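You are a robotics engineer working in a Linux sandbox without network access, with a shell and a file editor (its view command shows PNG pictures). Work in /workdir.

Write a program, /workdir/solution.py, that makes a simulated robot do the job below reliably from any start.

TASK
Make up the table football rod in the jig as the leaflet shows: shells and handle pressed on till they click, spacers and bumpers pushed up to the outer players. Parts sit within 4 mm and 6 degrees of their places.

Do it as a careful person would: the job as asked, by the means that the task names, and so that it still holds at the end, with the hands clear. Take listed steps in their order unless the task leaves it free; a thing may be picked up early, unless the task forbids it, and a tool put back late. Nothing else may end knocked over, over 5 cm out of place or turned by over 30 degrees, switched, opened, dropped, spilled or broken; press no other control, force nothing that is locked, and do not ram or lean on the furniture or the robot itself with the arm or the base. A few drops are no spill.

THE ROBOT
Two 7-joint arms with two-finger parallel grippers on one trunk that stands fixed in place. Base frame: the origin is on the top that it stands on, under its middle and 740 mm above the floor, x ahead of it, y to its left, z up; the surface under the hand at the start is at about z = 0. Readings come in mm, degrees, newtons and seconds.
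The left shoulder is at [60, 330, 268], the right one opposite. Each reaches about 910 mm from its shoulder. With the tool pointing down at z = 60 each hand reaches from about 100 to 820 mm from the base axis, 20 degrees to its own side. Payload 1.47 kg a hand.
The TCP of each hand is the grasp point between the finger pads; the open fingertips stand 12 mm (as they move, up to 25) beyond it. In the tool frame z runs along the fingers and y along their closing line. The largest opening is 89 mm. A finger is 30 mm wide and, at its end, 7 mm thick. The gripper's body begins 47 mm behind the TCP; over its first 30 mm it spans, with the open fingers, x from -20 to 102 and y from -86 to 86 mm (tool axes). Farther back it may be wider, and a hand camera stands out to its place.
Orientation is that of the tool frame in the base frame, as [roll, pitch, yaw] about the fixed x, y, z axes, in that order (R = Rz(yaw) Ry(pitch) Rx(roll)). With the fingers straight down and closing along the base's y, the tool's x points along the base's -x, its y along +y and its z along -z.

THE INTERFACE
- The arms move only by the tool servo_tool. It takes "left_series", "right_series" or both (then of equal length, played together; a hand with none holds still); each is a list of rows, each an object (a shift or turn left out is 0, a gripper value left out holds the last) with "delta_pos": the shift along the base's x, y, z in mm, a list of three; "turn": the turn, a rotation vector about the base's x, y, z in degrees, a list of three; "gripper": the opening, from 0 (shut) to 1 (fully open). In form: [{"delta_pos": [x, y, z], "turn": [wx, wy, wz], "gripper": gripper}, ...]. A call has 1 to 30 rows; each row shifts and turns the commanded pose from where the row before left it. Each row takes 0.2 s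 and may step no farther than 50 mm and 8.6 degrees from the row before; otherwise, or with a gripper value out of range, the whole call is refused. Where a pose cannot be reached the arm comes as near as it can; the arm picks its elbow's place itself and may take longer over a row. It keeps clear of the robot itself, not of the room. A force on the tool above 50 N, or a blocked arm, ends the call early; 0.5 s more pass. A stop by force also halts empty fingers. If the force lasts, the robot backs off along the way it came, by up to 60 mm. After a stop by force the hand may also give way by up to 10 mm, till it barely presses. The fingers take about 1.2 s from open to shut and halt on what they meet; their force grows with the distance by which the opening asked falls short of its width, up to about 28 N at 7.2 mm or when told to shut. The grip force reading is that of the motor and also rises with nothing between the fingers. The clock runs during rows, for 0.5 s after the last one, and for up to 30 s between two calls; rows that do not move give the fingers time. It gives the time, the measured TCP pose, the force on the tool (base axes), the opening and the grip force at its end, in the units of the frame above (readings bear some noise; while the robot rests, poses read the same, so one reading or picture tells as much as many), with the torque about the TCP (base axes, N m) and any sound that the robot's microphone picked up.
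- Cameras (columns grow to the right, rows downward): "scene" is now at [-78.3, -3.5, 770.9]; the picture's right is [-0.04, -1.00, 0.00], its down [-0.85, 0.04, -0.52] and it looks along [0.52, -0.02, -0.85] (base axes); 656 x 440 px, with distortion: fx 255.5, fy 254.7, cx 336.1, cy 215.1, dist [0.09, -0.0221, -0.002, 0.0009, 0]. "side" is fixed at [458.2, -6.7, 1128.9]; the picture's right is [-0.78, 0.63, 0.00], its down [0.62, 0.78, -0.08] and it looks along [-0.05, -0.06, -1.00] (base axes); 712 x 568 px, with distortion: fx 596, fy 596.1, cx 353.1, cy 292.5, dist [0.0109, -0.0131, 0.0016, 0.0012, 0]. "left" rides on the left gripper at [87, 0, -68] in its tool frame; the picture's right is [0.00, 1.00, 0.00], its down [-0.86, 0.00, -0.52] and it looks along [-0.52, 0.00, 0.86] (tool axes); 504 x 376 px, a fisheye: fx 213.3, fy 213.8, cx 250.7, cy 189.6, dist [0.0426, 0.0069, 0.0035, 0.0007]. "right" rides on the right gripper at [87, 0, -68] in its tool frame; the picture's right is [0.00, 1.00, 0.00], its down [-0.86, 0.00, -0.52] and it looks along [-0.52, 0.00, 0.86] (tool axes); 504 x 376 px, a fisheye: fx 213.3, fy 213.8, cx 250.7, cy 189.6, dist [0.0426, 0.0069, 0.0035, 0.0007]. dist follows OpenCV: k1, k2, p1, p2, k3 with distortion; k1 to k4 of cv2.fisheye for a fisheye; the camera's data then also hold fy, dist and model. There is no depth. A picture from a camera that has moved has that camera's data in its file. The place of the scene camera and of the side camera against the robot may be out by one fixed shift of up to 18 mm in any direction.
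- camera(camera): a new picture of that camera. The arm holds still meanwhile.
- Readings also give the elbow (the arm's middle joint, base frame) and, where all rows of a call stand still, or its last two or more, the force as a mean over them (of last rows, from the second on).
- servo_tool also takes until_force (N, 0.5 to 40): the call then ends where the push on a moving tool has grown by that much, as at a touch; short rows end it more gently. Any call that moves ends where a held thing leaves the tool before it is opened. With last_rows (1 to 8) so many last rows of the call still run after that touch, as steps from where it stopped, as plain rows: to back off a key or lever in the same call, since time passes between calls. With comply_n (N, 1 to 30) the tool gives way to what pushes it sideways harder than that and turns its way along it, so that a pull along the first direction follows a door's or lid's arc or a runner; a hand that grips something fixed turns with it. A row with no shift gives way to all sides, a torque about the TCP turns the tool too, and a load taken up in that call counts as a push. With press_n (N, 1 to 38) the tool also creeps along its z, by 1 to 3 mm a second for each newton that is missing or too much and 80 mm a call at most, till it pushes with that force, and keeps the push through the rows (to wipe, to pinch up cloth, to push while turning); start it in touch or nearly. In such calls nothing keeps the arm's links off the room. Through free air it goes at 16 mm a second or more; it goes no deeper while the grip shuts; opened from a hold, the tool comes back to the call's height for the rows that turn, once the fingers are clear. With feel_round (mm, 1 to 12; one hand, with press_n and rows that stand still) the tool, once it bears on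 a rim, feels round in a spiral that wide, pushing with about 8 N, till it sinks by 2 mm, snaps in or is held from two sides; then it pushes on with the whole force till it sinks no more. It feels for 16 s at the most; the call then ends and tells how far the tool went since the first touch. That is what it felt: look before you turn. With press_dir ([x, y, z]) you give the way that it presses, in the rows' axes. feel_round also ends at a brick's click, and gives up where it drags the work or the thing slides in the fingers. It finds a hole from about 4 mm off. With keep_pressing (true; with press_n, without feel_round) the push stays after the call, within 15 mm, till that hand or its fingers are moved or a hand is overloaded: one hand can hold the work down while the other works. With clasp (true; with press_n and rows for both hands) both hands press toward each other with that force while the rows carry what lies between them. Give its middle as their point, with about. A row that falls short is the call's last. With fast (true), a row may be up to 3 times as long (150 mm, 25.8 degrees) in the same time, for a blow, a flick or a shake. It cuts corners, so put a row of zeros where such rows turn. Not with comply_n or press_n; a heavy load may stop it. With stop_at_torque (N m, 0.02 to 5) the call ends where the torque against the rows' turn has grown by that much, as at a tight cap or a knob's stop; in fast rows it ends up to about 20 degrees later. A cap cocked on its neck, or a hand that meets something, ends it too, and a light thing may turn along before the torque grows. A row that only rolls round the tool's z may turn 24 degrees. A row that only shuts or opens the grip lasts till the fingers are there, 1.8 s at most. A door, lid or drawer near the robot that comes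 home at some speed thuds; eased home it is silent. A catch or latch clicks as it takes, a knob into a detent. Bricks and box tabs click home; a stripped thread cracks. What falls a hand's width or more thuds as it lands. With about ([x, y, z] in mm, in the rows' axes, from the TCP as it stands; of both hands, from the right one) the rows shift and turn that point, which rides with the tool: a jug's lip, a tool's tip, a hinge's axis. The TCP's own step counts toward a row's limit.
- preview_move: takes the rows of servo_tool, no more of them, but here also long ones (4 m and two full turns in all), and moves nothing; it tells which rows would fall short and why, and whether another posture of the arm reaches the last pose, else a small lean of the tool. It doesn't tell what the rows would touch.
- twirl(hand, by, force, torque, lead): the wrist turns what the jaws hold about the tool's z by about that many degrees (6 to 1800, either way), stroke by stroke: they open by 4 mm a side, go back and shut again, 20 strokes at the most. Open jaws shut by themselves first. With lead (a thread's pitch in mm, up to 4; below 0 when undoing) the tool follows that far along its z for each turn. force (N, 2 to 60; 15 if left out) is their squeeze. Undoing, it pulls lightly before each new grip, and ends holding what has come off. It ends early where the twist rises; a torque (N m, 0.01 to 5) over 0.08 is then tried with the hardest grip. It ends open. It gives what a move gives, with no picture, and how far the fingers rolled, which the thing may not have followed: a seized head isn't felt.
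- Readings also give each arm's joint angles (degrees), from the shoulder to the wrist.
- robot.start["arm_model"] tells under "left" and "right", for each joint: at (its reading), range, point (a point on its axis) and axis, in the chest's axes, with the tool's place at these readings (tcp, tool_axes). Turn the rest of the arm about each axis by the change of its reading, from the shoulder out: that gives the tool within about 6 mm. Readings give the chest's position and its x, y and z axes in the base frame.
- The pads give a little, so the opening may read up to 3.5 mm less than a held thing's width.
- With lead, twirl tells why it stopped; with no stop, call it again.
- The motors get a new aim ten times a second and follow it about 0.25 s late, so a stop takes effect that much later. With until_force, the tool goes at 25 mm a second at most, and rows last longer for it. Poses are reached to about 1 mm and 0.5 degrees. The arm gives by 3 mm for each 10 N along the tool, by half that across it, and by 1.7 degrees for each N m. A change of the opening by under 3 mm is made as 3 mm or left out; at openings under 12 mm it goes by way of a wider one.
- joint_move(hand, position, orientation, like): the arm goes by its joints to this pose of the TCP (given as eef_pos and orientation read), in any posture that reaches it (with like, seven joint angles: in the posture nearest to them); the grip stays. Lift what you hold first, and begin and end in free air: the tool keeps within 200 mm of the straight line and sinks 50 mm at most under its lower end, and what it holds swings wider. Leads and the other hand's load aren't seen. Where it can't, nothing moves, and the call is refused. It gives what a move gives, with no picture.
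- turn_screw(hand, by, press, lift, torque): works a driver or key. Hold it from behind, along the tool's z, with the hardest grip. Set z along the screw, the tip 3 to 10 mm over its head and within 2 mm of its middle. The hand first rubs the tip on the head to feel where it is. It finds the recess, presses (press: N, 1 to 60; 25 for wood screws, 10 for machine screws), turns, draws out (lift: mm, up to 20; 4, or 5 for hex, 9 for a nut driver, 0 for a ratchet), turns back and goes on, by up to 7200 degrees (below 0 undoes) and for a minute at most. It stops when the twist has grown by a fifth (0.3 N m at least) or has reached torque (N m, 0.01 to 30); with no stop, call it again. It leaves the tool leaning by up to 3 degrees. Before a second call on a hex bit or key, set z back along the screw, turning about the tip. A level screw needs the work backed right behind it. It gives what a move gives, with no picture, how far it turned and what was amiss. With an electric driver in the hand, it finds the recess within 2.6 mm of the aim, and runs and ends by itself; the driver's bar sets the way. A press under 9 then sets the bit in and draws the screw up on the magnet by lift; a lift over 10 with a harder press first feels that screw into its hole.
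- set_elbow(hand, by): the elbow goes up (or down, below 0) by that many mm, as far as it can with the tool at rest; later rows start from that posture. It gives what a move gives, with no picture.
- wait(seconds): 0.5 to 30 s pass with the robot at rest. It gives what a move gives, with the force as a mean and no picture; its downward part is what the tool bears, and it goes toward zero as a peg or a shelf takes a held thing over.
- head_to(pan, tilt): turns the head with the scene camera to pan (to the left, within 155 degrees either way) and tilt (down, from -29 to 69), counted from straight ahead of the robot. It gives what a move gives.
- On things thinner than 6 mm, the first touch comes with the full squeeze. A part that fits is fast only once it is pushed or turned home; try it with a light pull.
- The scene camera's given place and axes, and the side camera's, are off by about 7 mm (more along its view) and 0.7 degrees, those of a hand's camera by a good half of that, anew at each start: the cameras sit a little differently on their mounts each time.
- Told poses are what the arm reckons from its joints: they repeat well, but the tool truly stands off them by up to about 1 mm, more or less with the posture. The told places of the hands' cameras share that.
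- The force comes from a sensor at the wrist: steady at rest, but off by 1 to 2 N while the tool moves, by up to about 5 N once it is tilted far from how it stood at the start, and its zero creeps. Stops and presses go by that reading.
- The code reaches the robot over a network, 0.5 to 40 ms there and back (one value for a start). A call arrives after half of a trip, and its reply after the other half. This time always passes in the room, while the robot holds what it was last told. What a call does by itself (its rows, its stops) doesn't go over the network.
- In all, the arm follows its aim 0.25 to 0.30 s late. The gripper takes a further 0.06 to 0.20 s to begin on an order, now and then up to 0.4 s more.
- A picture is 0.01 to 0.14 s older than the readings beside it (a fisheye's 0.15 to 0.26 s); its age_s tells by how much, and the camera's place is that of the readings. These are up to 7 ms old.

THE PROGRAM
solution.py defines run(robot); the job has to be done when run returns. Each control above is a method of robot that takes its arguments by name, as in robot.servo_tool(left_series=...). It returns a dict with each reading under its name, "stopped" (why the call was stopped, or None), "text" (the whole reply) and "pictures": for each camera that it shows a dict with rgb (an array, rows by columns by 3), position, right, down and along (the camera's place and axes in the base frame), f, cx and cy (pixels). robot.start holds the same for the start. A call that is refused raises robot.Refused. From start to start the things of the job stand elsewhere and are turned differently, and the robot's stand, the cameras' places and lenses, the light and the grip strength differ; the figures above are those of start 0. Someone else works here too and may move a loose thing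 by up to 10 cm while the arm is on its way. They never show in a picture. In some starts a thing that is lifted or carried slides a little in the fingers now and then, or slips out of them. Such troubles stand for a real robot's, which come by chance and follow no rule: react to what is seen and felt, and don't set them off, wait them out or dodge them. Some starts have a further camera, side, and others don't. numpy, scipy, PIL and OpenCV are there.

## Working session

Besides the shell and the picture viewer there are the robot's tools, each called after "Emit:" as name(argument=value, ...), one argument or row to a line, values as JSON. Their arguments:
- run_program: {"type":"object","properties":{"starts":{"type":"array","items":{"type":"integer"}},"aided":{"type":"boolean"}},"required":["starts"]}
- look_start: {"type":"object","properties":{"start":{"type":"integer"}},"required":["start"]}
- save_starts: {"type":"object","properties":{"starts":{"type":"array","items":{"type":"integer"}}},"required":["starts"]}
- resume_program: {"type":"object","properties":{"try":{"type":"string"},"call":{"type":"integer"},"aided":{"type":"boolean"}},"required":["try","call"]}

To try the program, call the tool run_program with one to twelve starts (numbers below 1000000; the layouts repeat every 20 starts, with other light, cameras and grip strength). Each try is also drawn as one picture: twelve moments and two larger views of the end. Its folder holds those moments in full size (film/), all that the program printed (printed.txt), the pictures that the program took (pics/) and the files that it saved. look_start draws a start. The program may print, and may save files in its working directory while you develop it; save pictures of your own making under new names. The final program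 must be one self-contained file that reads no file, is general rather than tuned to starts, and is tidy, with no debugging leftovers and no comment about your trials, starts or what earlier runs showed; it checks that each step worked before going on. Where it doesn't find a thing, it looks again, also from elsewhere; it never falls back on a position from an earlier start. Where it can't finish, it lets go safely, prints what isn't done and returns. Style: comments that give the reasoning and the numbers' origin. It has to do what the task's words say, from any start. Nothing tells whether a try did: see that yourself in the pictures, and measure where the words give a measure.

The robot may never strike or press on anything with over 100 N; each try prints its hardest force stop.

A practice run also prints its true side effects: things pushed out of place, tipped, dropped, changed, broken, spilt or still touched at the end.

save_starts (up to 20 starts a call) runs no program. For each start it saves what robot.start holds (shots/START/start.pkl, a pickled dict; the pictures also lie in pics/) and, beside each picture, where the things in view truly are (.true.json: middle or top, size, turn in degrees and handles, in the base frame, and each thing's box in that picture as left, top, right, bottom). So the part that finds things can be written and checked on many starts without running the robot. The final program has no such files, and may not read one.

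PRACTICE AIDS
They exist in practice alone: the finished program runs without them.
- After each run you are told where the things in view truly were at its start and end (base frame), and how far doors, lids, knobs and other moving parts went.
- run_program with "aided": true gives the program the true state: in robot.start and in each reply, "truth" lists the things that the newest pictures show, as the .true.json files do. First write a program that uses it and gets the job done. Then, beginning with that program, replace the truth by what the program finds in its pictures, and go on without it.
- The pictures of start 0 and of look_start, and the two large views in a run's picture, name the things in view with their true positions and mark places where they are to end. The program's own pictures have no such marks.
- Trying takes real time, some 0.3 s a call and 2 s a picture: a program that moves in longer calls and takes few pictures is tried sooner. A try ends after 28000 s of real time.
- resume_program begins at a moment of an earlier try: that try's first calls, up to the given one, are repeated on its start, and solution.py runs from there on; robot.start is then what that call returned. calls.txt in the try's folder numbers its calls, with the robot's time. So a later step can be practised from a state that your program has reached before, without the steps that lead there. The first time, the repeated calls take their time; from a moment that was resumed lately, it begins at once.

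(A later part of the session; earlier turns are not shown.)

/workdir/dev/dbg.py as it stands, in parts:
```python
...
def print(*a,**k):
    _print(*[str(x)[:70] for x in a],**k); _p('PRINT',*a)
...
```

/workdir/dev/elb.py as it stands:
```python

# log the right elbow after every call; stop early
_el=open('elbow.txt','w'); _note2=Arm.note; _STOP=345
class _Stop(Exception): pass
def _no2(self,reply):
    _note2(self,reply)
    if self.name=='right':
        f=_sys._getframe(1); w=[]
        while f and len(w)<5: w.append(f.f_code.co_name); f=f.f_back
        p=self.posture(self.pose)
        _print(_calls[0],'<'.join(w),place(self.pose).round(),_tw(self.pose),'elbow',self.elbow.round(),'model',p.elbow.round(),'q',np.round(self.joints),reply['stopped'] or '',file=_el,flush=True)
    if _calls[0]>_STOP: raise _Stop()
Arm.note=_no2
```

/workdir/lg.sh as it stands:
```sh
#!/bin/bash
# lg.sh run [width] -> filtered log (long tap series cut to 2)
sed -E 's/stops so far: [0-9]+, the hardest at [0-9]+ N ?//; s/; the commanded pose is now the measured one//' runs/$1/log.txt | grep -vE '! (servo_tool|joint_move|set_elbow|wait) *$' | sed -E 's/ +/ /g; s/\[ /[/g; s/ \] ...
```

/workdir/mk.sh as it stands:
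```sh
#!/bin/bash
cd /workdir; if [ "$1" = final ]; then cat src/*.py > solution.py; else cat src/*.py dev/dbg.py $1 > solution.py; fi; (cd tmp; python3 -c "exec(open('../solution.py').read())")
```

```bash
cd /workdir; for s in 17 37 57 3; do echo == $s; ./lg.sh 044_start$s | grep -v "fit \|seen" | cut -c1-140; python3 - <<EOF
import re
L=[(float(re.search(r' el \[\s*\S+\s+(\S+)',l).group(1)),l) for l in open('runs/044_start$s/elbow.txt')]
L=[x for x in L if int(x[1].split()[0])>12]
for y,l in sorted(L)[:3]: print(re.sub(r' +',' ',l.strip())[:170])
EOF
done
```

```text
== 17
c106 HANDOVER front
c109 TAKE right front cost 11 w 31.6 [396.9 -185.9 14] tw 103/0
c144 feel turn_over l [-0.1 -25 0.1] -> False went [-0.1 -25.5 0.1] at [334.4 27.2 310.5] F [-1.2 1.1 0] g 36.8
c158 feel set_down l [0 0 -30] -> True went [0.7 -0.2 -25.8] at [360.7 -204.2 26.8] F [-0.1 -0.1 0.7] g 24.0
c160 HANDOVER back
c162 TAKE left back cost 9 w 31.6 [154.7 581.2 14] tw -158/0
c187 feel turn_over r [-0.1 25 0.2] -> False went [0 25.2 -0.9] at [336.5 -29.2 308] F [0.1 1.5 0.2] g 37.1
c202 feel set_down r [0 0 -30] -> True went [0 0.8 -20.4] at [158.2 -65.5 32.6] F [0.2 0 0.4] g 24.0
c204 HANDOVER back
c211 TAKE left back cost 12 w 31.6 [407.6 532.3 14] tw 174/0
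c230 feel turn_over r [0 25 0] -> False went [0.1 24.9 0.4] at [335.5 -27 310.9] F [0.5 1.6 0.3] g 38.1
c241 feel set_down r [0 0 -30] -> True went [1.1 0.1 -21.3] at [415.2 -68.8 32] F [0.2 0.1 0.1] g 24.0
c243 HANDOVER front
c254 TAKE left front cost 16 w 31.6 [225.9 -237.2 14] tw -51/0
c280 feel turn_over r [0.5 25 -0] -> False went [0.9 24.9 -0] at [334 -28.4 309.7] F [0.5 1.5 -0.1] g 38.1
c293 feel set_down r [0 0 -30] -> True went [1.2 -0.4 -25.6] at [258.5 -162.5 27.7] F [0.3 -0.6 1.3] g 24.0
c303 PRINT Not done, or not made sure of: the right back, the middle back shell, the left back shell, the rod, the middle front shell, the l
c303 END real 522 cpu 27
80 travel<park<use<look_from [385. -89. 250.] z [-0. 0. -1.] el [ 86. -386. 559.] model [ 47. -339. 565.] q [-99. 18. 140. 127. -12. 67. -2.]
245 travel<park<use<reachable [ 452. -200. 220.] z [-0. 0. -1.] el [ 79. -381. 561.] model [ 59. -330. 566.] q [-113. 15. 135. 129. -12. 62. 28.]
246 raise_elbow<travel<park<use<reachable<<genexpr> [ 452. -200. 220.] z [-0. 0. -1.] el [ 79. -381. 561.] model [ 60. -330. 566.] q [-113. 15. 135. 129. -12. 62. 28.]
== 37
c108 HANDOVER back
c117 TAKE left back cost 12 w 31.6 [406.9 532 14] tw 174/0
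c142 feel turn_over r [0.1 25 -0.1] -> False went [0 25.3 0.7] at [335.3 -26.7 311.9] F [1.9 0.1 0.9] g 36.7
c158 feel set_down r [0 0 -30] -> True went [0.3 -0.4 -19.5] at [158.5 -37.5 34.5] F [-0.1 0.2 0.8] g 24.1
c160 HANDOVER back
c171 TAKE left back cost 9 w 31.6 [154.3 582 14] tw -160/0
c198 feel turn_over r [0 25 0.1] -> False went [-0.6 25.4 0.3] at [334.8 -27.7 309.4] F [2 0 0.1] g 38.1
c212 feel set_down r [0 0 -30] -> True went [0.5 0.8 -21.8] at [291.4 -56.9 30.9] F [-0.5 0.2 -0.5] g 24.1
c214 HANDOVER front
c220 TAKE left front cost 16 w 31.6 [224.7 -234.9 14] tw -52/0
c227 PRINT Setback the jaws shut to 0.0 mm, not on the front
c232 HANDOVER front
c234 TAKE right front cost 11 w 31.6 [397.1 -183.8 14] tw 102/0
c264 feel turn_over l [0.1 -25 0.1] -> False went [0.5 -25.6 -0.9] at [334.2 27.1 307.8] F [0.4 0.5 0] g 37.1
c280 feel set_down l [0 0 -30] -> True went [0.2 -1.5 -26.6] at [360.5 -205.2 25.7] F [-0.4 0.2 0.4] g 24.1
c287 PRINT Not done, or not made sure of: the right back, the middle back shell, the left back shell, the rod, the middle front shell, the l
c287 END real 484 cpu 27
189 travel<turn_over [ 399. -236. 317.] z [ 0. 0.8 -0.6] el [ -16. -375. 552.] model [ -0. -312. 559.] q [ 15. -26. -26. 137. 42. 79. -21.]
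131 travel<turn_over [ 437. -275. 323.] z [ 0. 0.5 -0.9] el [ 11. -372. 559.] model [ 17. -323. 562.] q [ 20. -21. -25. 125. 22. 77. -8.]
132 raise_elbow<travel<turn_over [ 437. -275. 323.] z [ 0. 0.5 -0.9] el [ 11. -372. 559.] model [ 17. -323. 563.] q [ 20. -21. -25. 124. 22. 77. -8.]
== 57
c102 HANDOVER front
c105 TAKE right front cost 17 w 31.6 [343.8 -390.6 14] tw -25/0
c135 feel turn_over l [0 -25 -0.1] -> False went [-1 -25.4 0.7] at [424.4 27.6 310.5] F [1.9 2.3 0.4] g 37.6
c149 feel set_down l [0 0 -30] -> True went [-0.3 -0.8 -25] at [324.2 -266.9 27.7] F [0.3 -0.3 0.7] g 24.1
c151 HANDOVER back
c153 TAKE left back cost 9 w 31.6 [154.6 582.1 14] tw -159/0
c154 ! servo_tool left hand out of reach, approached as far as the arm can: row 21 (row 21: the arm would meet the robot's body; short by 20
c154 PRINT Setback the left hand fell short of its aim
c157 HANDOVER front
c158 TAKE left front cost 16 w 31.6 [225.1 -235.8 14] tw -52/0
c180 feel turn_over r [0 25 -0] -> False went [0.1 25.2 0] at [335.7 -28.9 310.5] F [-0.6 -0.2 0.2] g 37.2
c193 feel set_down r [0 0 -30] -> True went [0.2 -0.2 -24.7] at [257.5 -162 28.3] F [0.1 0 0.1] g 24.1
c195 HANDOVER front
c197 TAKE right front cost 11 w 31.6 [397 -183.4 14] tw 101/0
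c228 feel turn_over l [0.1 -25 0] -> False went [-0.6 -25.9 0.3] at [332.4 29.4 310.2] F [1.7 2.4 0] g 37.2
c241 feel set_down l [0 0 -30] -> True went [0.4 -1.2 -23.6] at [360.3 -205.3 28.8] F [-0.1 0.1 0.9] g 24.1
c247 PRINT Not done, or not made sure of: the right back, the middle back shell, the left back shell, the rod, the middle front shell, the l
c247 END real 419 cpu 23
119 travel<turn_over [ 340. -300. 156.] z [ 0. 0.3 -0.9] el [ -55. -377. 539.] model [ -47. -315. 546.] q [ 13. -34. -22. 160. 11. 54. 8.]
176 travel<turn_over [ 336. -169. 310.] z [-0. 1. -0.] el [ -8. -370. 555.] model [ 12. -312. 561.] q [ 11. -23. -30. 157. 70. 94. -46.]
177 travel<turn_over [ 336. -170. 310.] z [-0. 1. -0.] el [ -9. -370. 555.] model [ 12. -312. 561.] q [ 11. -24. -30. 157. 70. 93. -46.]
== 3
c66 HANDOVER front
c69 TAKE right front cost 13 w 31.6 [526.3 -370 14] tw -81/0
c83 feel turn_over l [-0.2 -25 -0.1] -> False went [1 -24.9 0.8] at [335.3 27.9 311.5] F [1.1 -0.6 0.4] g 36.8
c91 feel set_down l [0 0 -30] -> True went [-0.2 0.1 -24.6] at [559.8 355.6 28.4] F [-0.2 0.1 0.9] g 24.0
c93 HANDOVER back
c96 TAKE right back cost 26 w 23.2 [220.2 236 14] tw -152/0
c111 feel turn_over l [0.1 -25 -0] -> False went [0.8 -24.6 -0.5] at [393.9 27.5 309.9] F [1.3 -0.4 0.2] g 46.0
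c119 feel set_down l [0 0 -30] -> True went [0.4 -0.3 -19.9] at [300.9 353.7 33.4] F [-0.6 -0.3 0.9] g 32.0
c121 HANDOVER front
c121 DRAG? left front [337.9 -267.7 14] cost 35 at [341 -280 14] way [-17.4 -4.6 0] tw 0/5
c128 feel draw_out l [0 0 -26] -> True went [-0.4 -0.5 -20.3] at [340.6 -285.3 38.7] F [-0.2 -0.2 1] g 0.0
c130 PRINT Setback no hand could fetch a front from where it lay
c135 HANDOVER back
c137 TAKE left back cost 10 w 31.6 [347 310.3 14] tw -130/0
c151 feel turn_over r [-0.1 25 -0.1] -> False went [-0.5 25.4 -0] at [334.1 -27.5 310.5] F [2 -0.5 1] g 38.0
c159 feel set_down r [0 0 -30] -> True went [0.2 0.8 -20.2] at [326.9 279.3 32.4] F [0.3 -0.3 0] g 24.0
c165 PRINT Not done, or not made sure of: the right back, the middle back shell, the left back shell, the rod, the middle front shell, the l
c165 END real 387 cpu 41
114 turn_over [ 337. -154. 310.] z [-0. 1. -0.] el [ -13. -387. 551.] model [ 7. -313. 561.] q [ 20. -26. -34. 158. 72. 88. -45.]
148 travel<turn_over [ 336. -168. 311.] z [-0. 1. -0.] el [ -12. -378. 553.] model [ 11. -312. 561.] q [ 15. -25. -33. 157. 70. 92. -44.]
105 travel<turn_over [336. -15. 310.] z [-0. 1. -0.] el [ 14. -376. 559.] model [ 4. -347. 560.] q [ 33. -22. -15. 157. 100. 73. -48.]
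```

```bash
cd /workdir; sed -n '1,/^Arm.note=_no2/p' dev/handx.py > dev/elb.py; ./mk.sh dev/elb.py; cp -r src src_v2i; cat > el.sh <<'EOF'
#!/bin/bash
# el.sh RUN : the right elbow's least y after set-up began
python3 - <<PY
import re,glob
for f in sorted(glob.glob('runs/$1*/elbow.txt')):
    L=[(float(re.search(r' el \[\s*\S+\s+(\S+)',l).group(1)),l) for l in open(f)]
    L=[x for x in L if int(x[1].split()[0])>12]
    print(f[5:17]); [print('  ',re.sub(r' +',' ',l.strip())[:170]) for y,l in sorted(L)[:${2:-2}]]
PY
EOF
chmod +x el.sh
```

```text
(no output)
```

Emit:
run_program(
  starts=[257,277,297,317,241,243,245,246],
)

```text
start 257: the program ran to its end; ended at 1136 s after 726 calls; force stops 0; side effects: none; picture: runs/045_start257/film.png
truly, at the start (base frame, mm): player back shell middle [152.0, 583.0, 10.0], turned 112.0 degrees; player back shell middle [263.0, 477.0, 10.0], turned -164.0 degrees; player back shell middle [407.0, 533.0, 10.0], turned 84.0 degrees; steel rod middle [374.0, 133.0, 30.0], turned -2.0 degrees; nylon spacer middle [457.0, 349.0, 22.0], turned 90.0 degrees; rubber bumper middle [457.0, 294.0, 25.0], turned 90.0 degrees; nylon spacer middle [458.0, 74.0, 22.0], turned 90.0 degrees; rubber bumper middle [458.0, 19.0, 25.0], turned 90.0 degrees; player front shell middle [344.0, -393.0, 7.0], turned 65.0 degrees; player front shell middle [397.0, -185.0, 7.0], turned 12.0 degrees; player front shell middle [224.0, -236.0, 7.0], turned -140.0 degrees; rod handle middle [457.0, 182.0, 27.0], turned -90.0 degrees; leaflet middle [630.0, 161.0, 133.0], turned -84.0 degrees; grooved batten middle [457.0, 184.0, 6.0], turned -90.0 degrees; rod rest middle [374.0, 135.0, 16.0], turned -92.0 degrees
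truly, at the end (base frame, mm): player back shell middle [240.0, 211.0, 34.0], turned -90.0 degrees; player back shell middle [240.0, 359.0, 34.0], turned -90.0 degrees; player back shell middle [240.0, 61.0, 34.0], turned -90.0 degrees; steel rod middle [254.0, 177.0, 38.0], turned 0.0 degrees; nylon spacer middle [255.0, 382.0, 37.0], turned 180.0 degrees; rubber bumper middle [255.0, 401.0, 37.0], turned 180.0 degrees; nylon spacer middle [254.0, 39.0, 37.0], turned 180.0 degrees; rubber bumper middle [254.0, 20.0, 37.0], turned 1.0 degrees; player front shell middle [239.0, 61.0, 45.0], turned -90.0 degrees; player front shell middle [240.0, 211.0, 45.0], turned -90.0 degrees; player front shell middle [240.0, 359.0, 45.0], turned -90.0 degrees; rod handle middle [253.0, -93.0, 38.0], turned 0.0 degrees
The rod is made up.

start 277: the program ran to its end; ended at 1170 s after 723 calls; force stops 0; side effects: none; picture: runs/045_start277/film.png
truly, at the start (base frame, mm): player back shell middle [152.0, 583.0, 10.0], turned 112.0 degrees; player back shell middle [263.0, 477.0, 10.0], turned -164.0 degrees; player back shell middle [407.0, 533.0, 10.0], turned 84.0 degrees; steel rod middle [374.0, 133.0, 30.0], turned -2.0 degrees; nylon spacer middle [456.0, 349.0, 22.0], turned 90.0 degrees; rubber bumper middle [457.0, 294.0, 25.0], turned 90.0 degrees; nylon spacer middle [458.0, 74.0, 22.0], turned 90.0 degrees; rubber bumper middle [458.0, 19.0, 25.0], turned 90.0 degrees; player front shell middle [344.0, -393.0, 7.0], turned 65.0 degrees; player front shell middle [397.0, -185.0, 7.0], turned 12.0 degrees; player front shell middle [224.0, -236.0, 7.0], turned -140.0 degrees; rod handle middle [457.0, 182.0, 27.0], turned -90.0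 degrees; leaflet middle [630.0, 161.0, 133.0], turned -84.0 degrees; rod rest middle [374.0, 136.0, 16.0], turned -92.0 degrees; grooved batten middle [457.0, 184.0, 6.0], turned -90.0 degrees
truly, at the end (base frame, mm): player back shell middle [240.0, 211.0, 34.0], turned -90.0 degrees; player back shell middle [240.0, 359.0, 34.0], turned -90.0 degrees; player back shell middle [240.0, 61.0, 34.0], turned -90.0 degrees; steel rod middle [255.0, 178.0, 38.0], turned 0.0 degrees; nylon spacer middle [254.0, 382.0, 37.0], turned -180.0 degrees; rubber bumper middle [254.0, 401.0, 37.0], turned -180.0 degrees; nylon spacer middle [255.0, 39.0, 37.0], turned 0.0 degrees; rubber bumper middle [255.0, 20.0, 37.0], turned 0.0 degrees; player front shell middle [240.0, 61.0, 45.0], turned -90.0 degrees; player front shell middle [240.0, 211.0, 45.0], turned -90.0 degrees; player front shell middle [240.0, 359.0, 45.0], turned -90.0 degrees; rod handle middle [255.0, -92.0, 38.0], turned 180.0 degrees
Setback: a back shell does not lie where it did.
The rod is made up.

start 297: the program ran to its end; ended at 1303 s after 818 calls; force stops 0; side effects: none; picture: runs/045_start297/film.png
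truly, at the start (base frame, mm): player back shell middle [152.0, 583.0, 10.0], turned 112.0 degrees; player back shell middle [263.0, 477.0, 10.0], turned -164.0 degrees; player back shell middle [407.0, 533.0, 10.0], turned 84.0 degrees; steel rod middle [374.0, 133.0, 30.0], turned -2.0 degrees; nylon spacer middle [456.0, 349.0, 22.0], turned 90.0 degrees; rubber bumper middle [457.0, 294.0, 25.0], turned 90.0 degrees; nylon spacer middle [458.0, 74.0, 22.0], turned 90.0 degrees; rubber bumper middle [458.0, 19.0, 25.0], turned 90.0 degrees; player front shell middle [344.0, -393.0, 7.0], turned 65.0 degrees; player front shell middle [397.0, -185.0, 7.0], turned 12.0 degrees; player front shell middle [224.0, -236.0, 7.0], turned -140.0 degrees; rod handle middle [457.0, 182.0, 27.0], turned -90.0 degrees; leaflet middle [630.0, 161.0, 133.0], turned -84.0 degrees; grooved batten middle [457.0, 184.0, 6.0], turned -90.0 degrees; rod rest middle [374.0, 136.0, 16.0], turned -92.0 degrees
truly, at the end (base frame, mm): player back shell middle [240.0, 211.0, 34.0], turned -90.0 degrees; player back shell middle [240.0, 359.0, 34.0], turned -90.0 degrees; player back shell middle [240.0, 61.0, 34.0], turned -90.0 degrees; steel rod middle [254.0, 178.0, 38.0], turned 0.0 degrees; nylon spacer middle [255.0, 382.0, 37.0], turned 180.0 degrees; rubber bumper middle [255.0, 401.0, 37.0], turned 180.0 degrees; nylon spacer middle [254.0, 39.0, 37.0], turned 180.0 degrees; rubber bumper middle [254.0, 20.0, 37.0], turned 180.0 degrees; player front shell middle [239.0, 61.0, 45.0], turned -90.0 degrees; player front shell middle [240.0, 211.0, 45.0], turned -90.0 degrees; player front shell middle [240.0, 359.0, 45.0], turned -90.0 degrees; rod handle middle [254.0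, -92.0, 38.0], turned 0.0 degrees
Setback: stopped in row 5 (right hand): the held thing left the tool; 
Setback: stopped in row 5 (left hand): the held thing left the tool; t
Setback: stopped in row 14 (left hand): the held thing left the tool; 
Setback: stopped in row 5 (right hand): the held thing left the tool; 
The rod is made up.

start 317: the program ran to its end; ended at 1227 s after 761 calls; force stops 0; side effects: none; picture: runs/045_start317/film.png
truly, at the start (base frame, mm): player back shell middle [152.0, 583.0, 10.0], turned 112.0 degrees; player back shell middle [263.0, 477.0, 10.0], turned -164.0 degrees; player back shell middle [407.0, 533.0, 10.0], turned 84.0 degrees; steel rod middle [374.0, 133.0, 30.0], turned -2.0 degrees; nylon spacer middle [456.0, 349.0, 22.0], turned 90.0 degrees; rubber bumper middle [457.0, 294.0, 25.0], turned 90.0 degrees; nylon spacer middle [458.0, 74.0, 22.0], turned 90.0 degrees; rubber bumper middle [458.0, 19.0, 25.0], turned 90.0 degrees; player front shell middle [344.0, -393.0, 7.0], turned 65.0 degrees; player front shell middle [397.0, -185.0, 7.0], turned 12.0 degrees; player front shell middle [224.0, -236.0, 7.0], turned -140.0 degrees; rod handle middle [457.0, 182.0, 27.0], turned -90.0 degrees; leaflet middle [630.0, 161.0, 133.0], turned -84.0 degrees; rod rest middle [374.0, 136.0, 16.0], turned -92.0 degrees; grooved batten middle [457.0, 184.0, 6.0], turned -90.0 degrees
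truly, at the end (base frame, mm): player back shell middle [240.0, 210.0, 34.0], turned -90.0 degrees; player back shell middle [240.0, 359.0, 34.0], turned -90.0 degrees; player back shell middle [240.0, 61.0, 34.0], turned -90.0 degrees; steel rod middle [255.0, 178.0, 38.0], turned 0.0 degrees; nylon spacer middle [255.0, 382.0, 37.0], turned 180.0 degrees; rubber bumper middle [255.0, 401.0, 37.0], turned 180.0 degrees; nylon spacer middle [254.0, 39.0, 37.0], turned 180.0 degrees; rubber bumper middle [254.0, 20.0, 37.0], turned 180.0 degrees; player front shell middle [239.0, 61.0, 45.0], turned -90.0 degrees; player front shell middle [240.0, 210.0, 45.0], turned -90.0 degrees; player front shell middle [240.0, 359.0, 45.0], turned -90.0 degrees; rod handle middle [254.0, -92.0, 38.0], turned 0.0 degrees
Setback: a back shell does not lie where it did.
Setback: the left back shell does not drop into its seat.
The rod is made up.

start 241: the program ran to its end; ended at 247 s after 158 calls; force stops 0; side effects: player back is still touched; picture: runs/045_start241/film.png
truly, at the start (base frame, mm): player back shell middle [492.0, 222.0, 10.0], turned -104.0 degrees; player back shell middle [415.0, 314.0, 10.0], turned 52.0 degrees; player back shell middle [132.0, 165.0, 10.0], turned -58.0 degrees; steel rod middle [319.0, -124.0, 30.0], turned -2.0 degrees; nylon spacer middle [422.0, 81.0, 22.0], turned 86.0 degrees; rubber bumper middle [418.0, 26.0, 25.0], turned 86.0 degrees; nylon spacer middle [401.0, -194.0, 22.0], turned 86.0 degrees; rubber bumper middle [397.0, -248.0, 25.0], turned 86.0 degrees; player front shell middle [292.0, -335.0, 7.0], turned 97.0 degrees; player front shell middle [479.0, -464.0, 7.0], turned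 106.0 degrees; player front shell middle [237.0, -629.0, 7.0], turned 4.0 degrees; rod handle middle [409.0, -86.0, 27.0], turned -94.0 degrees; leaflet middle [587.0, -130.0, 133.0], turned -88.0 degrees; grooved batten middle [409.0, -84.0, 6.0], turned -94.0 degrees; rod rest middle [320.0, -122.0, 16.0], turned -92.0 degrees
truly, at the end (base frame, mm): player back shell middle [190.0, -240.0, 34.0], turned -90.0 degrees; player back shell middle [415.0, 314.0, 10.0], turned 52.0 degrees; player back shell middle [133.0, 165.0, 71.0], turned -58.0 degrees; steel rod middle [319.0, -124.0, 30.0], turned -2.0 degrees; rubber bumper middle [418.0, 26.0, 25.0], turned 86.0 degrees; nylon spacer middle [401.0, -194.0, 22.0], turned 86.0 degrees; rubber bumper middle [397.0, -248.0, 25.0], turned 86.0 degrees; player front shell middle [292.0, -335.0, 7.0], turned 97.0 degrees; player front shell middle [479.0, -464.0, 7.0], turned 106.0 degrees; player front shell middle [237.0, -629.0, 7.0], turned 4.0 degrees; rod handle middle [409.0, -86.0, 27.0], turned -94.0 degrees; rod rest middle [320.0, -122.0, 16.0], turned -92.0 degrees; grooved batten middle [409.0, -84.0, 6.0], turned -94.0 degrees
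Setback: the right hand fell short of its aim.
Setback: the right hand fell short of its aim.
Setback: the right hand fell short of its aim.
Setback: the right hand fell short of its aim.
Setback: the right hand fell short of its aim.
Setback: the right hand fell short of its aim.
Setback: the right hand fell short of its aim.
Setback: the right hand fell short of its aim.
Setback: the right hand fell short of its aim.
Setback: the right hand fell short of its aim.
Setback: the right hand fell short of its aim.
Setback: the right hand fell short of its aim.
Setback: the right hand fell short of its aim.
Setback: the right hand fell short of its aim.
Setback: the right hand fell short of its aim.
Setback: the right hand fell short of its aim.
Setback: the right hand fell short of its aim.
Setback: the right hand fell short of its aim.
Setback: the right hand fell short of its aim.
Setback: the right hand fell short of its aim.
Setback: the right hand fell short of its aim.
Setback: the right hand fell short of its aim.
Setback: the right hand fell short of its aim.
Not done, or not made sure of: the middle back shell, the left back sh

start 243: the program ran to its end; ended at 1043 s after 565 calls; force stops 0; side effects: none; picture: runs/045_start243/film.png
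truly, at the start (base frame, mm): player back shell middle [495.0, 298.0, 10.0], turned -178.0 degrees; player back shell middle [346.0, 311.0, 10.0], turned 141.0 degrees; player back shell middle [219.0, 237.0, 10.0], turned 119.0 degrees; steel rod middle [385.0, -33.0, 30.0], turned -1.0 degrees; nylon spacer middle [507.0, 163.0, 22.0], turned 80.0 degrees; rubber bumper middle [498.0, 109.0, 25.0], turned 80.0 degrees; nylon spacer middle [461.0, -108.0, 22.0], turned 80.0 degrees; rubber bumper middle [452.0, -162.0, 25.0], turned 80.0 degrees; player front shell middle [337.0, -269.0, 7.0], turned 14.0 degrees; player front shell middle [221.0, -355.0, 7.0], turned 61.0 degrees; player front shell middle [528.0, -372.0, 7.0], turned -171.0 degrees; rod handle middle [479.0, -2.0, 27.0], turned -100.0 degrees; rod rest middle [385.0, -31.0, 16.0], turned -91.0 degrees; grooved batten middle [480.0, 0.0, 6.0], turned -100.0 degrees; leaflet middle [650.0, -1.0, 133.0], turned -89.0 degrees
truly, at the end (base frame, mm): player back shell middle [241.0, -139.0, 34.0], turned -90.0 degrees; player back shell middle [240.0, 159.0, 34.0], turned -90.0 degrees; player back shell middle [240.0, 11.0, 34.0], turned -90.0 degrees; steel rod middle [256.0, -22.0, 38.0], turned 0.0 degrees; nylon spacer middle [255.0, 181.0, 37.0], turned -180.0 degrees; rubber bumper middle [255.0, 200.0, 37.0], turned -180.0 degrees; nylon spacer middle [256.0, -161.0, 37.0], turned 180.0 degrees; rubber bumper middle [256.0, -180.0, 37.0], turned 180.0 degrees; player front shell middle [241.0, -139.0, 45.0], turned -90.0 degrees; player front shell middle [240.0, 11.0, 45.0], turned -90.0 degrees; player front shell middle [240.0, 159.0, 45.0], turned -90.0 degrees; rod handle middle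 [256.0, -292.0, 38.0], turned 180.0 degrees
Setback: the left front shell does not lie in its seat.
The rod is made up.

start 245: the program ran to its end; ended at 1193 s after 646 calls; force stops 0; side effects: none; picture: runs/045_start245/film.png
truly, at the start (base frame, mm): player back shell middle [161.0, 148.0, 10.0], turned -96.0 degrees; player back shell middle [251.0, 360.0, 10.0], turned 51.0 degrees; player back shell middle [290.0, 237.0, 10.0], turned -59.0 degrees; steel rod middle [327.0, -111.0, 30.0], turned 1.0 degrees; nylon spacer middle [391.0, 102.0, 22.0], turned 95.0 degrees; rubber bumper middle [396.0, 47.0, 25.0], turned 95.0 degrees; nylon spacer middle [415.0, -172.0, 22.0], turned 95.0 degrees; rubber bumper middle [420.0, -227.0, 25.0], turned 95.0 degrees; player front shell middle [310.0, -362.0, 7.0], turned -144.0 degrees; player front shell middle [446.0, -503.0, 7.0], turned 146.0 degrees; player front shell middle [223.0, -525.0, 7.0], turned 61.0 degrees; rod handle middle [406.0, -64.0, 27.0], turned -85.0 degrees; leaflet middle [558.0, -157.0, 133.0], turned -89.0 degrees; grooved batten middle [405.0, -62.0, 6.0], turned -85.0 degrees; rod rest middle [328.0, -109.0, 16.0], turned -89.0 degrees
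truly, at the end (base frame, mm): player back shell middle [190.0, -89.0, 34.0], turned -90.0 degrees; player back shell middle [190.0, -239.0, 34.0], turned -90.0 degrees; player back shell middle [190.0, 59.0, 34.0], turned -90.0 degrees; steel rod middle [205.0, -122.0, 38.0], turned 0.0 degrees; nylon spacer middle [205.0, 82.0, 37.0], turned 180.0 degrees; rubber bumper middle [206.0, 101.0, 37.0], turned 0.0 degrees; nylon spacer middle [204.0, -261.0, 37.0], turned 180.0 degrees; rubber bumper middle [204.0, -280.0, 37.0], turned 180.0 degrees; player front shell middle [190.0, -239.0, 45.0], turned -90.0 degrees; player front shell middle [190.0, 59.0, 45.0], turned -90.0 degrees; player front shell middle [190.0, -89.0, 45.0], turned -90.0 degrees; rod handle middle [204.0, -392.0, 38.0], turned 180.0 degrees
Setback: a front shell does not lie where it did.
Setback: the right spacer does not go over the rod's end.
The rod is made up.

start 246: the program ran to its end; ended at 901 s after 489 calls; force stops 0; side effects: none; picture: runs/045_start246/film.png
truly, at the start (base frame, mm): player back shell middle [188.0, 269.0, 10.0], turned 59.0 degrees; player back shell middle [481.0, 239.0, 10.0], turned -99.0 degrees; player back shell middle [498.0, 339.0, 10.0], turned 147.0 degrees; steel rod middle [352.0, -18.0, 30.0], turned -2.0 degrees; nylon spacer middle [462.0, 115.0, 22.0], turned 96.0 degrees; rubber bumper middle [468.0, 60.0, 25.0], turned 96.0 degrees; nylon spacer middle [491.0, -158.0, 22.0], turned 96.0 degrees; rubber bumper middle [497.0, -213.0, 25.0], turned 96.0 degrees; player front shell middle [488.0, -326.0, 7.0], turned -109.0 degrees; player front shell middle [290.0, -309.0, 7.0], turned 106.0 degrees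; player front shell middle [307.0, -415.0, 7.0], turned -151.0 degrees; rod handle middle [480.0, -51.0, 27.0], turned -84.0 degrees; rod rest middle [353.0, -16.0, 16.0], turned -92.0 degrees; leaflet middle [647.0, -25.0, 133.0], turned -92.0 degrees; grooved batten middle [480.0, -49.0, 6.0], turned -84.0 degrees
truly, at the end (base frame, mm): player back shell middle [240.0, 10.0, 34.0], turned -90.0 degrees; player back shell middle [240.0, -139.0, 34.0], turned -90.0 degrees; player back shell middle [241.0, 159.0, 34.0], turned -90.0 degrees; steel rod middle [255.0, -22.0, 38.0], turned 0.0 degrees; nylon spacer middle [256.0, 182.0, 37.0], turned 180.0 degrees; rubber bumper middle [256.0, 201.0, 37.0], turned 0.0 degrees; nylon spacer middle [255.0, -161.0, 37.0], turned 180.0 degrees; rubber bumper middle [255.0, -180.0, 37.0], turned 180.0 degrees; player front shell middle [241.0, 159.0, 45.0], turned -90.0 degrees; player front shell middle [240.0, 10.0, 45.0], turned -90.0 degrees; player front shell middle [240.0, -139.0, 45.0], turned -90.0 degrees; rod handle middle [255.0, -292.0, 38.0], turned 180.0 degrees
The rod is made up.
```

```bash
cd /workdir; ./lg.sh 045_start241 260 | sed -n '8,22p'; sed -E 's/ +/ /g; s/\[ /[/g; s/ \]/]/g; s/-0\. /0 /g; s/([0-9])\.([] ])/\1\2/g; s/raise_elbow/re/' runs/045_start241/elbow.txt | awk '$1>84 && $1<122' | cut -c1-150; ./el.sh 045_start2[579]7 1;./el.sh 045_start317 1
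```

```text
c101 fit inspect back [27, 28] [0.4 0.1 0.3 0 -0.6 -0.3] share 0.81 pres 0.71 
c106 TAKE right back cost 30 w 31.6 [134.8 162 0] tw 33/0 -> [189.9 -90.2 24] tw 0/0
c109 fit locate back [29] [1.9 -0.2 -0.1 0 0 -0] share 0.95 pres 0.75 
c109 fit locate back [29] [-0.7 1.7 -0.1 0 0 0.4] share 0.95 pres 0.75 
c114 ! servo_tool right hand out of reach, approached as far as the arm can: row 2 (row 2: the arm would meet the other arm; short by 22.0 mm and 0.0 degrees)
c114 PRINT Setback: the right hand fell short of its aim.
c116 ! servo_tool right hand out of reach, approached as far as the arm can: row 1 (row 1: the arm would meet the other arm; short by 21.0 mm and 0.0 degrees)
c116 PRINT Setback: the right hand fell short of its aim.
c118 ! servo_tool right hand out of reach, approached as far as the arm can: row 1 (row 1: the arm would meet the other arm; short by 20.0 mm and 0.0 degrees)
c118 PRINT Setback: the right hand fell short of its aim.
c120 ! servo_tool right hand out of reach, approached as far as the arm can: row 1 (row 1: the arm would meet the other arm; short by 20.0 mm and 0.0 degrees)
c120 PRINT Setback: the right hand fell short of its aim.
c122 ! servo_tool right hand out of reach, approached as far as the arm can: row 1 (row 1: the arm would meet the other arm; short by 20.0 mm and 0.0 degrees)
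c122 PRINT Setback: the right hand fell short of its aim.
c124 ! servo_tool right hand out of reach, approached as far as the arm can: row 1 (row 1: the arm would meet the other arm; short by 20.0 mm and 0.0 degrees)
104 grip<reachable<<genexpr><feasible<bring [441 -601 330] z [0 0 -1] el [77 -375 562] model [92 -353 563] q [33 -6 -65 103 -6 80 -31] 
107 travel<hover<take<_tk [146 169 110] z [0 0 -1] el [107 -207 535] model [82 -203 537] q [61 16 20 118 -7 47 53] 
108 travel<hover<take<_tk [146 169 68] z [0 0 -1] el [112 -188 524] model [85 -183 526] q [64 21 16 120 -9 41 54] 
110 descend<take<_tk<bring [144 171 56] z [0 0 -1] el [114 -180 520] model [86 -176 521] q [65 22 16 120 -9 39 55] 
111 feel<_f<descend<take<_tk [143 171 28] z [0 0 -1] el [119 -166 509] model [88 -160 511] q [66 26 15 120 -11 35 56] 
112 grip<seize<take<_tk<bring [143 171 28] z [0 0 -1] el [119 -166 509] model [88 -161 511] q [66 26 15 120 -11 35 56] 
113 take<_tk<bring<assemble [144 172 64] z [0 0 -1] el [113 -184 522] model [85 -179 523] q [65 22 16 119 -9 40 55] 
114 travel<hover<bring<assemble [144 171 88] z [0 0 -1] el [108 -196 529] model [83 -192 531] q [64 19 17 119 -8 44 54] 
115 let_go<work<<module> [144 171 88] z [0 0 -1] el [108 -196 529] model [83 -192 531] q [64 19 17 119 -8 44 54] 
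116 travel<hover<set_down<let_go [144 171 90] z [0 0 -1] el [108 -197 530] model [83 -193 531] q [64 18 17 119 -8 44 54] 
117 let_go<work<<module> [144 171 90] z [0 0 -1] el [108 -197 530] model [83 -192 531] q [64 18 17 119 -8 44 54] 
118 travel<hover<set_down<let_go [144 171 90] z [0 0 -1] el [108 -197 530] model [83 -192 531] q [64 18 17 119 -8 44 54] 
119 let_go<work<<module> [144 171 90] z [0 0 -1] el [108 -197 530] model [83 -192 531] q [64 18 17 119 -8 44 54] 
120 travel<hover<set_down<let_go [144 171 90] z [0 0 -1] el [108 -197 530] model [83 -192 531] q [64 18 17 119 -8 44 54] 
121 let_go<work<<module> [144 171 90] z [0 0 -1] el [108 -197 530] model [83 -192 531] q [64 18 17 119 -8 44 54] 
045_start257
   86 travel<park<use<look_from [387. -88. 250.] z [ 0. -0. -1.] el [ 88. -386. 559.] model [ 49. -338. 565.] q [-97. 18. 138. 127. -13. 67. -2.]
045_start277
   645 travel<hover<look_from<close_views [ 254. -171. 110.] z [-0. 0. -1.] el [ -56. -388. 536.] model [ -39. -410. 537.] q [ 31. -36. 10. 169. 8. 47. -57.]
045_start297
   743 travel<hover<look_from<close_views [ 256. -171. 110.] z [ 0. -0. -1.] el [ -47. -396. 538.] model [ -36. -409. 539.] q [ 34. -35. 6. 169. 5. 46. -54.]
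045_start317
   686 travel<hover<look_from<close_views [ 253. -165. 110.] z [ 0. -0. -1.] el [ -55. -382. 538.] model [ -33. -409. 540.] q [ 30. -35. 13. 168. 10. 46. -57.]
```

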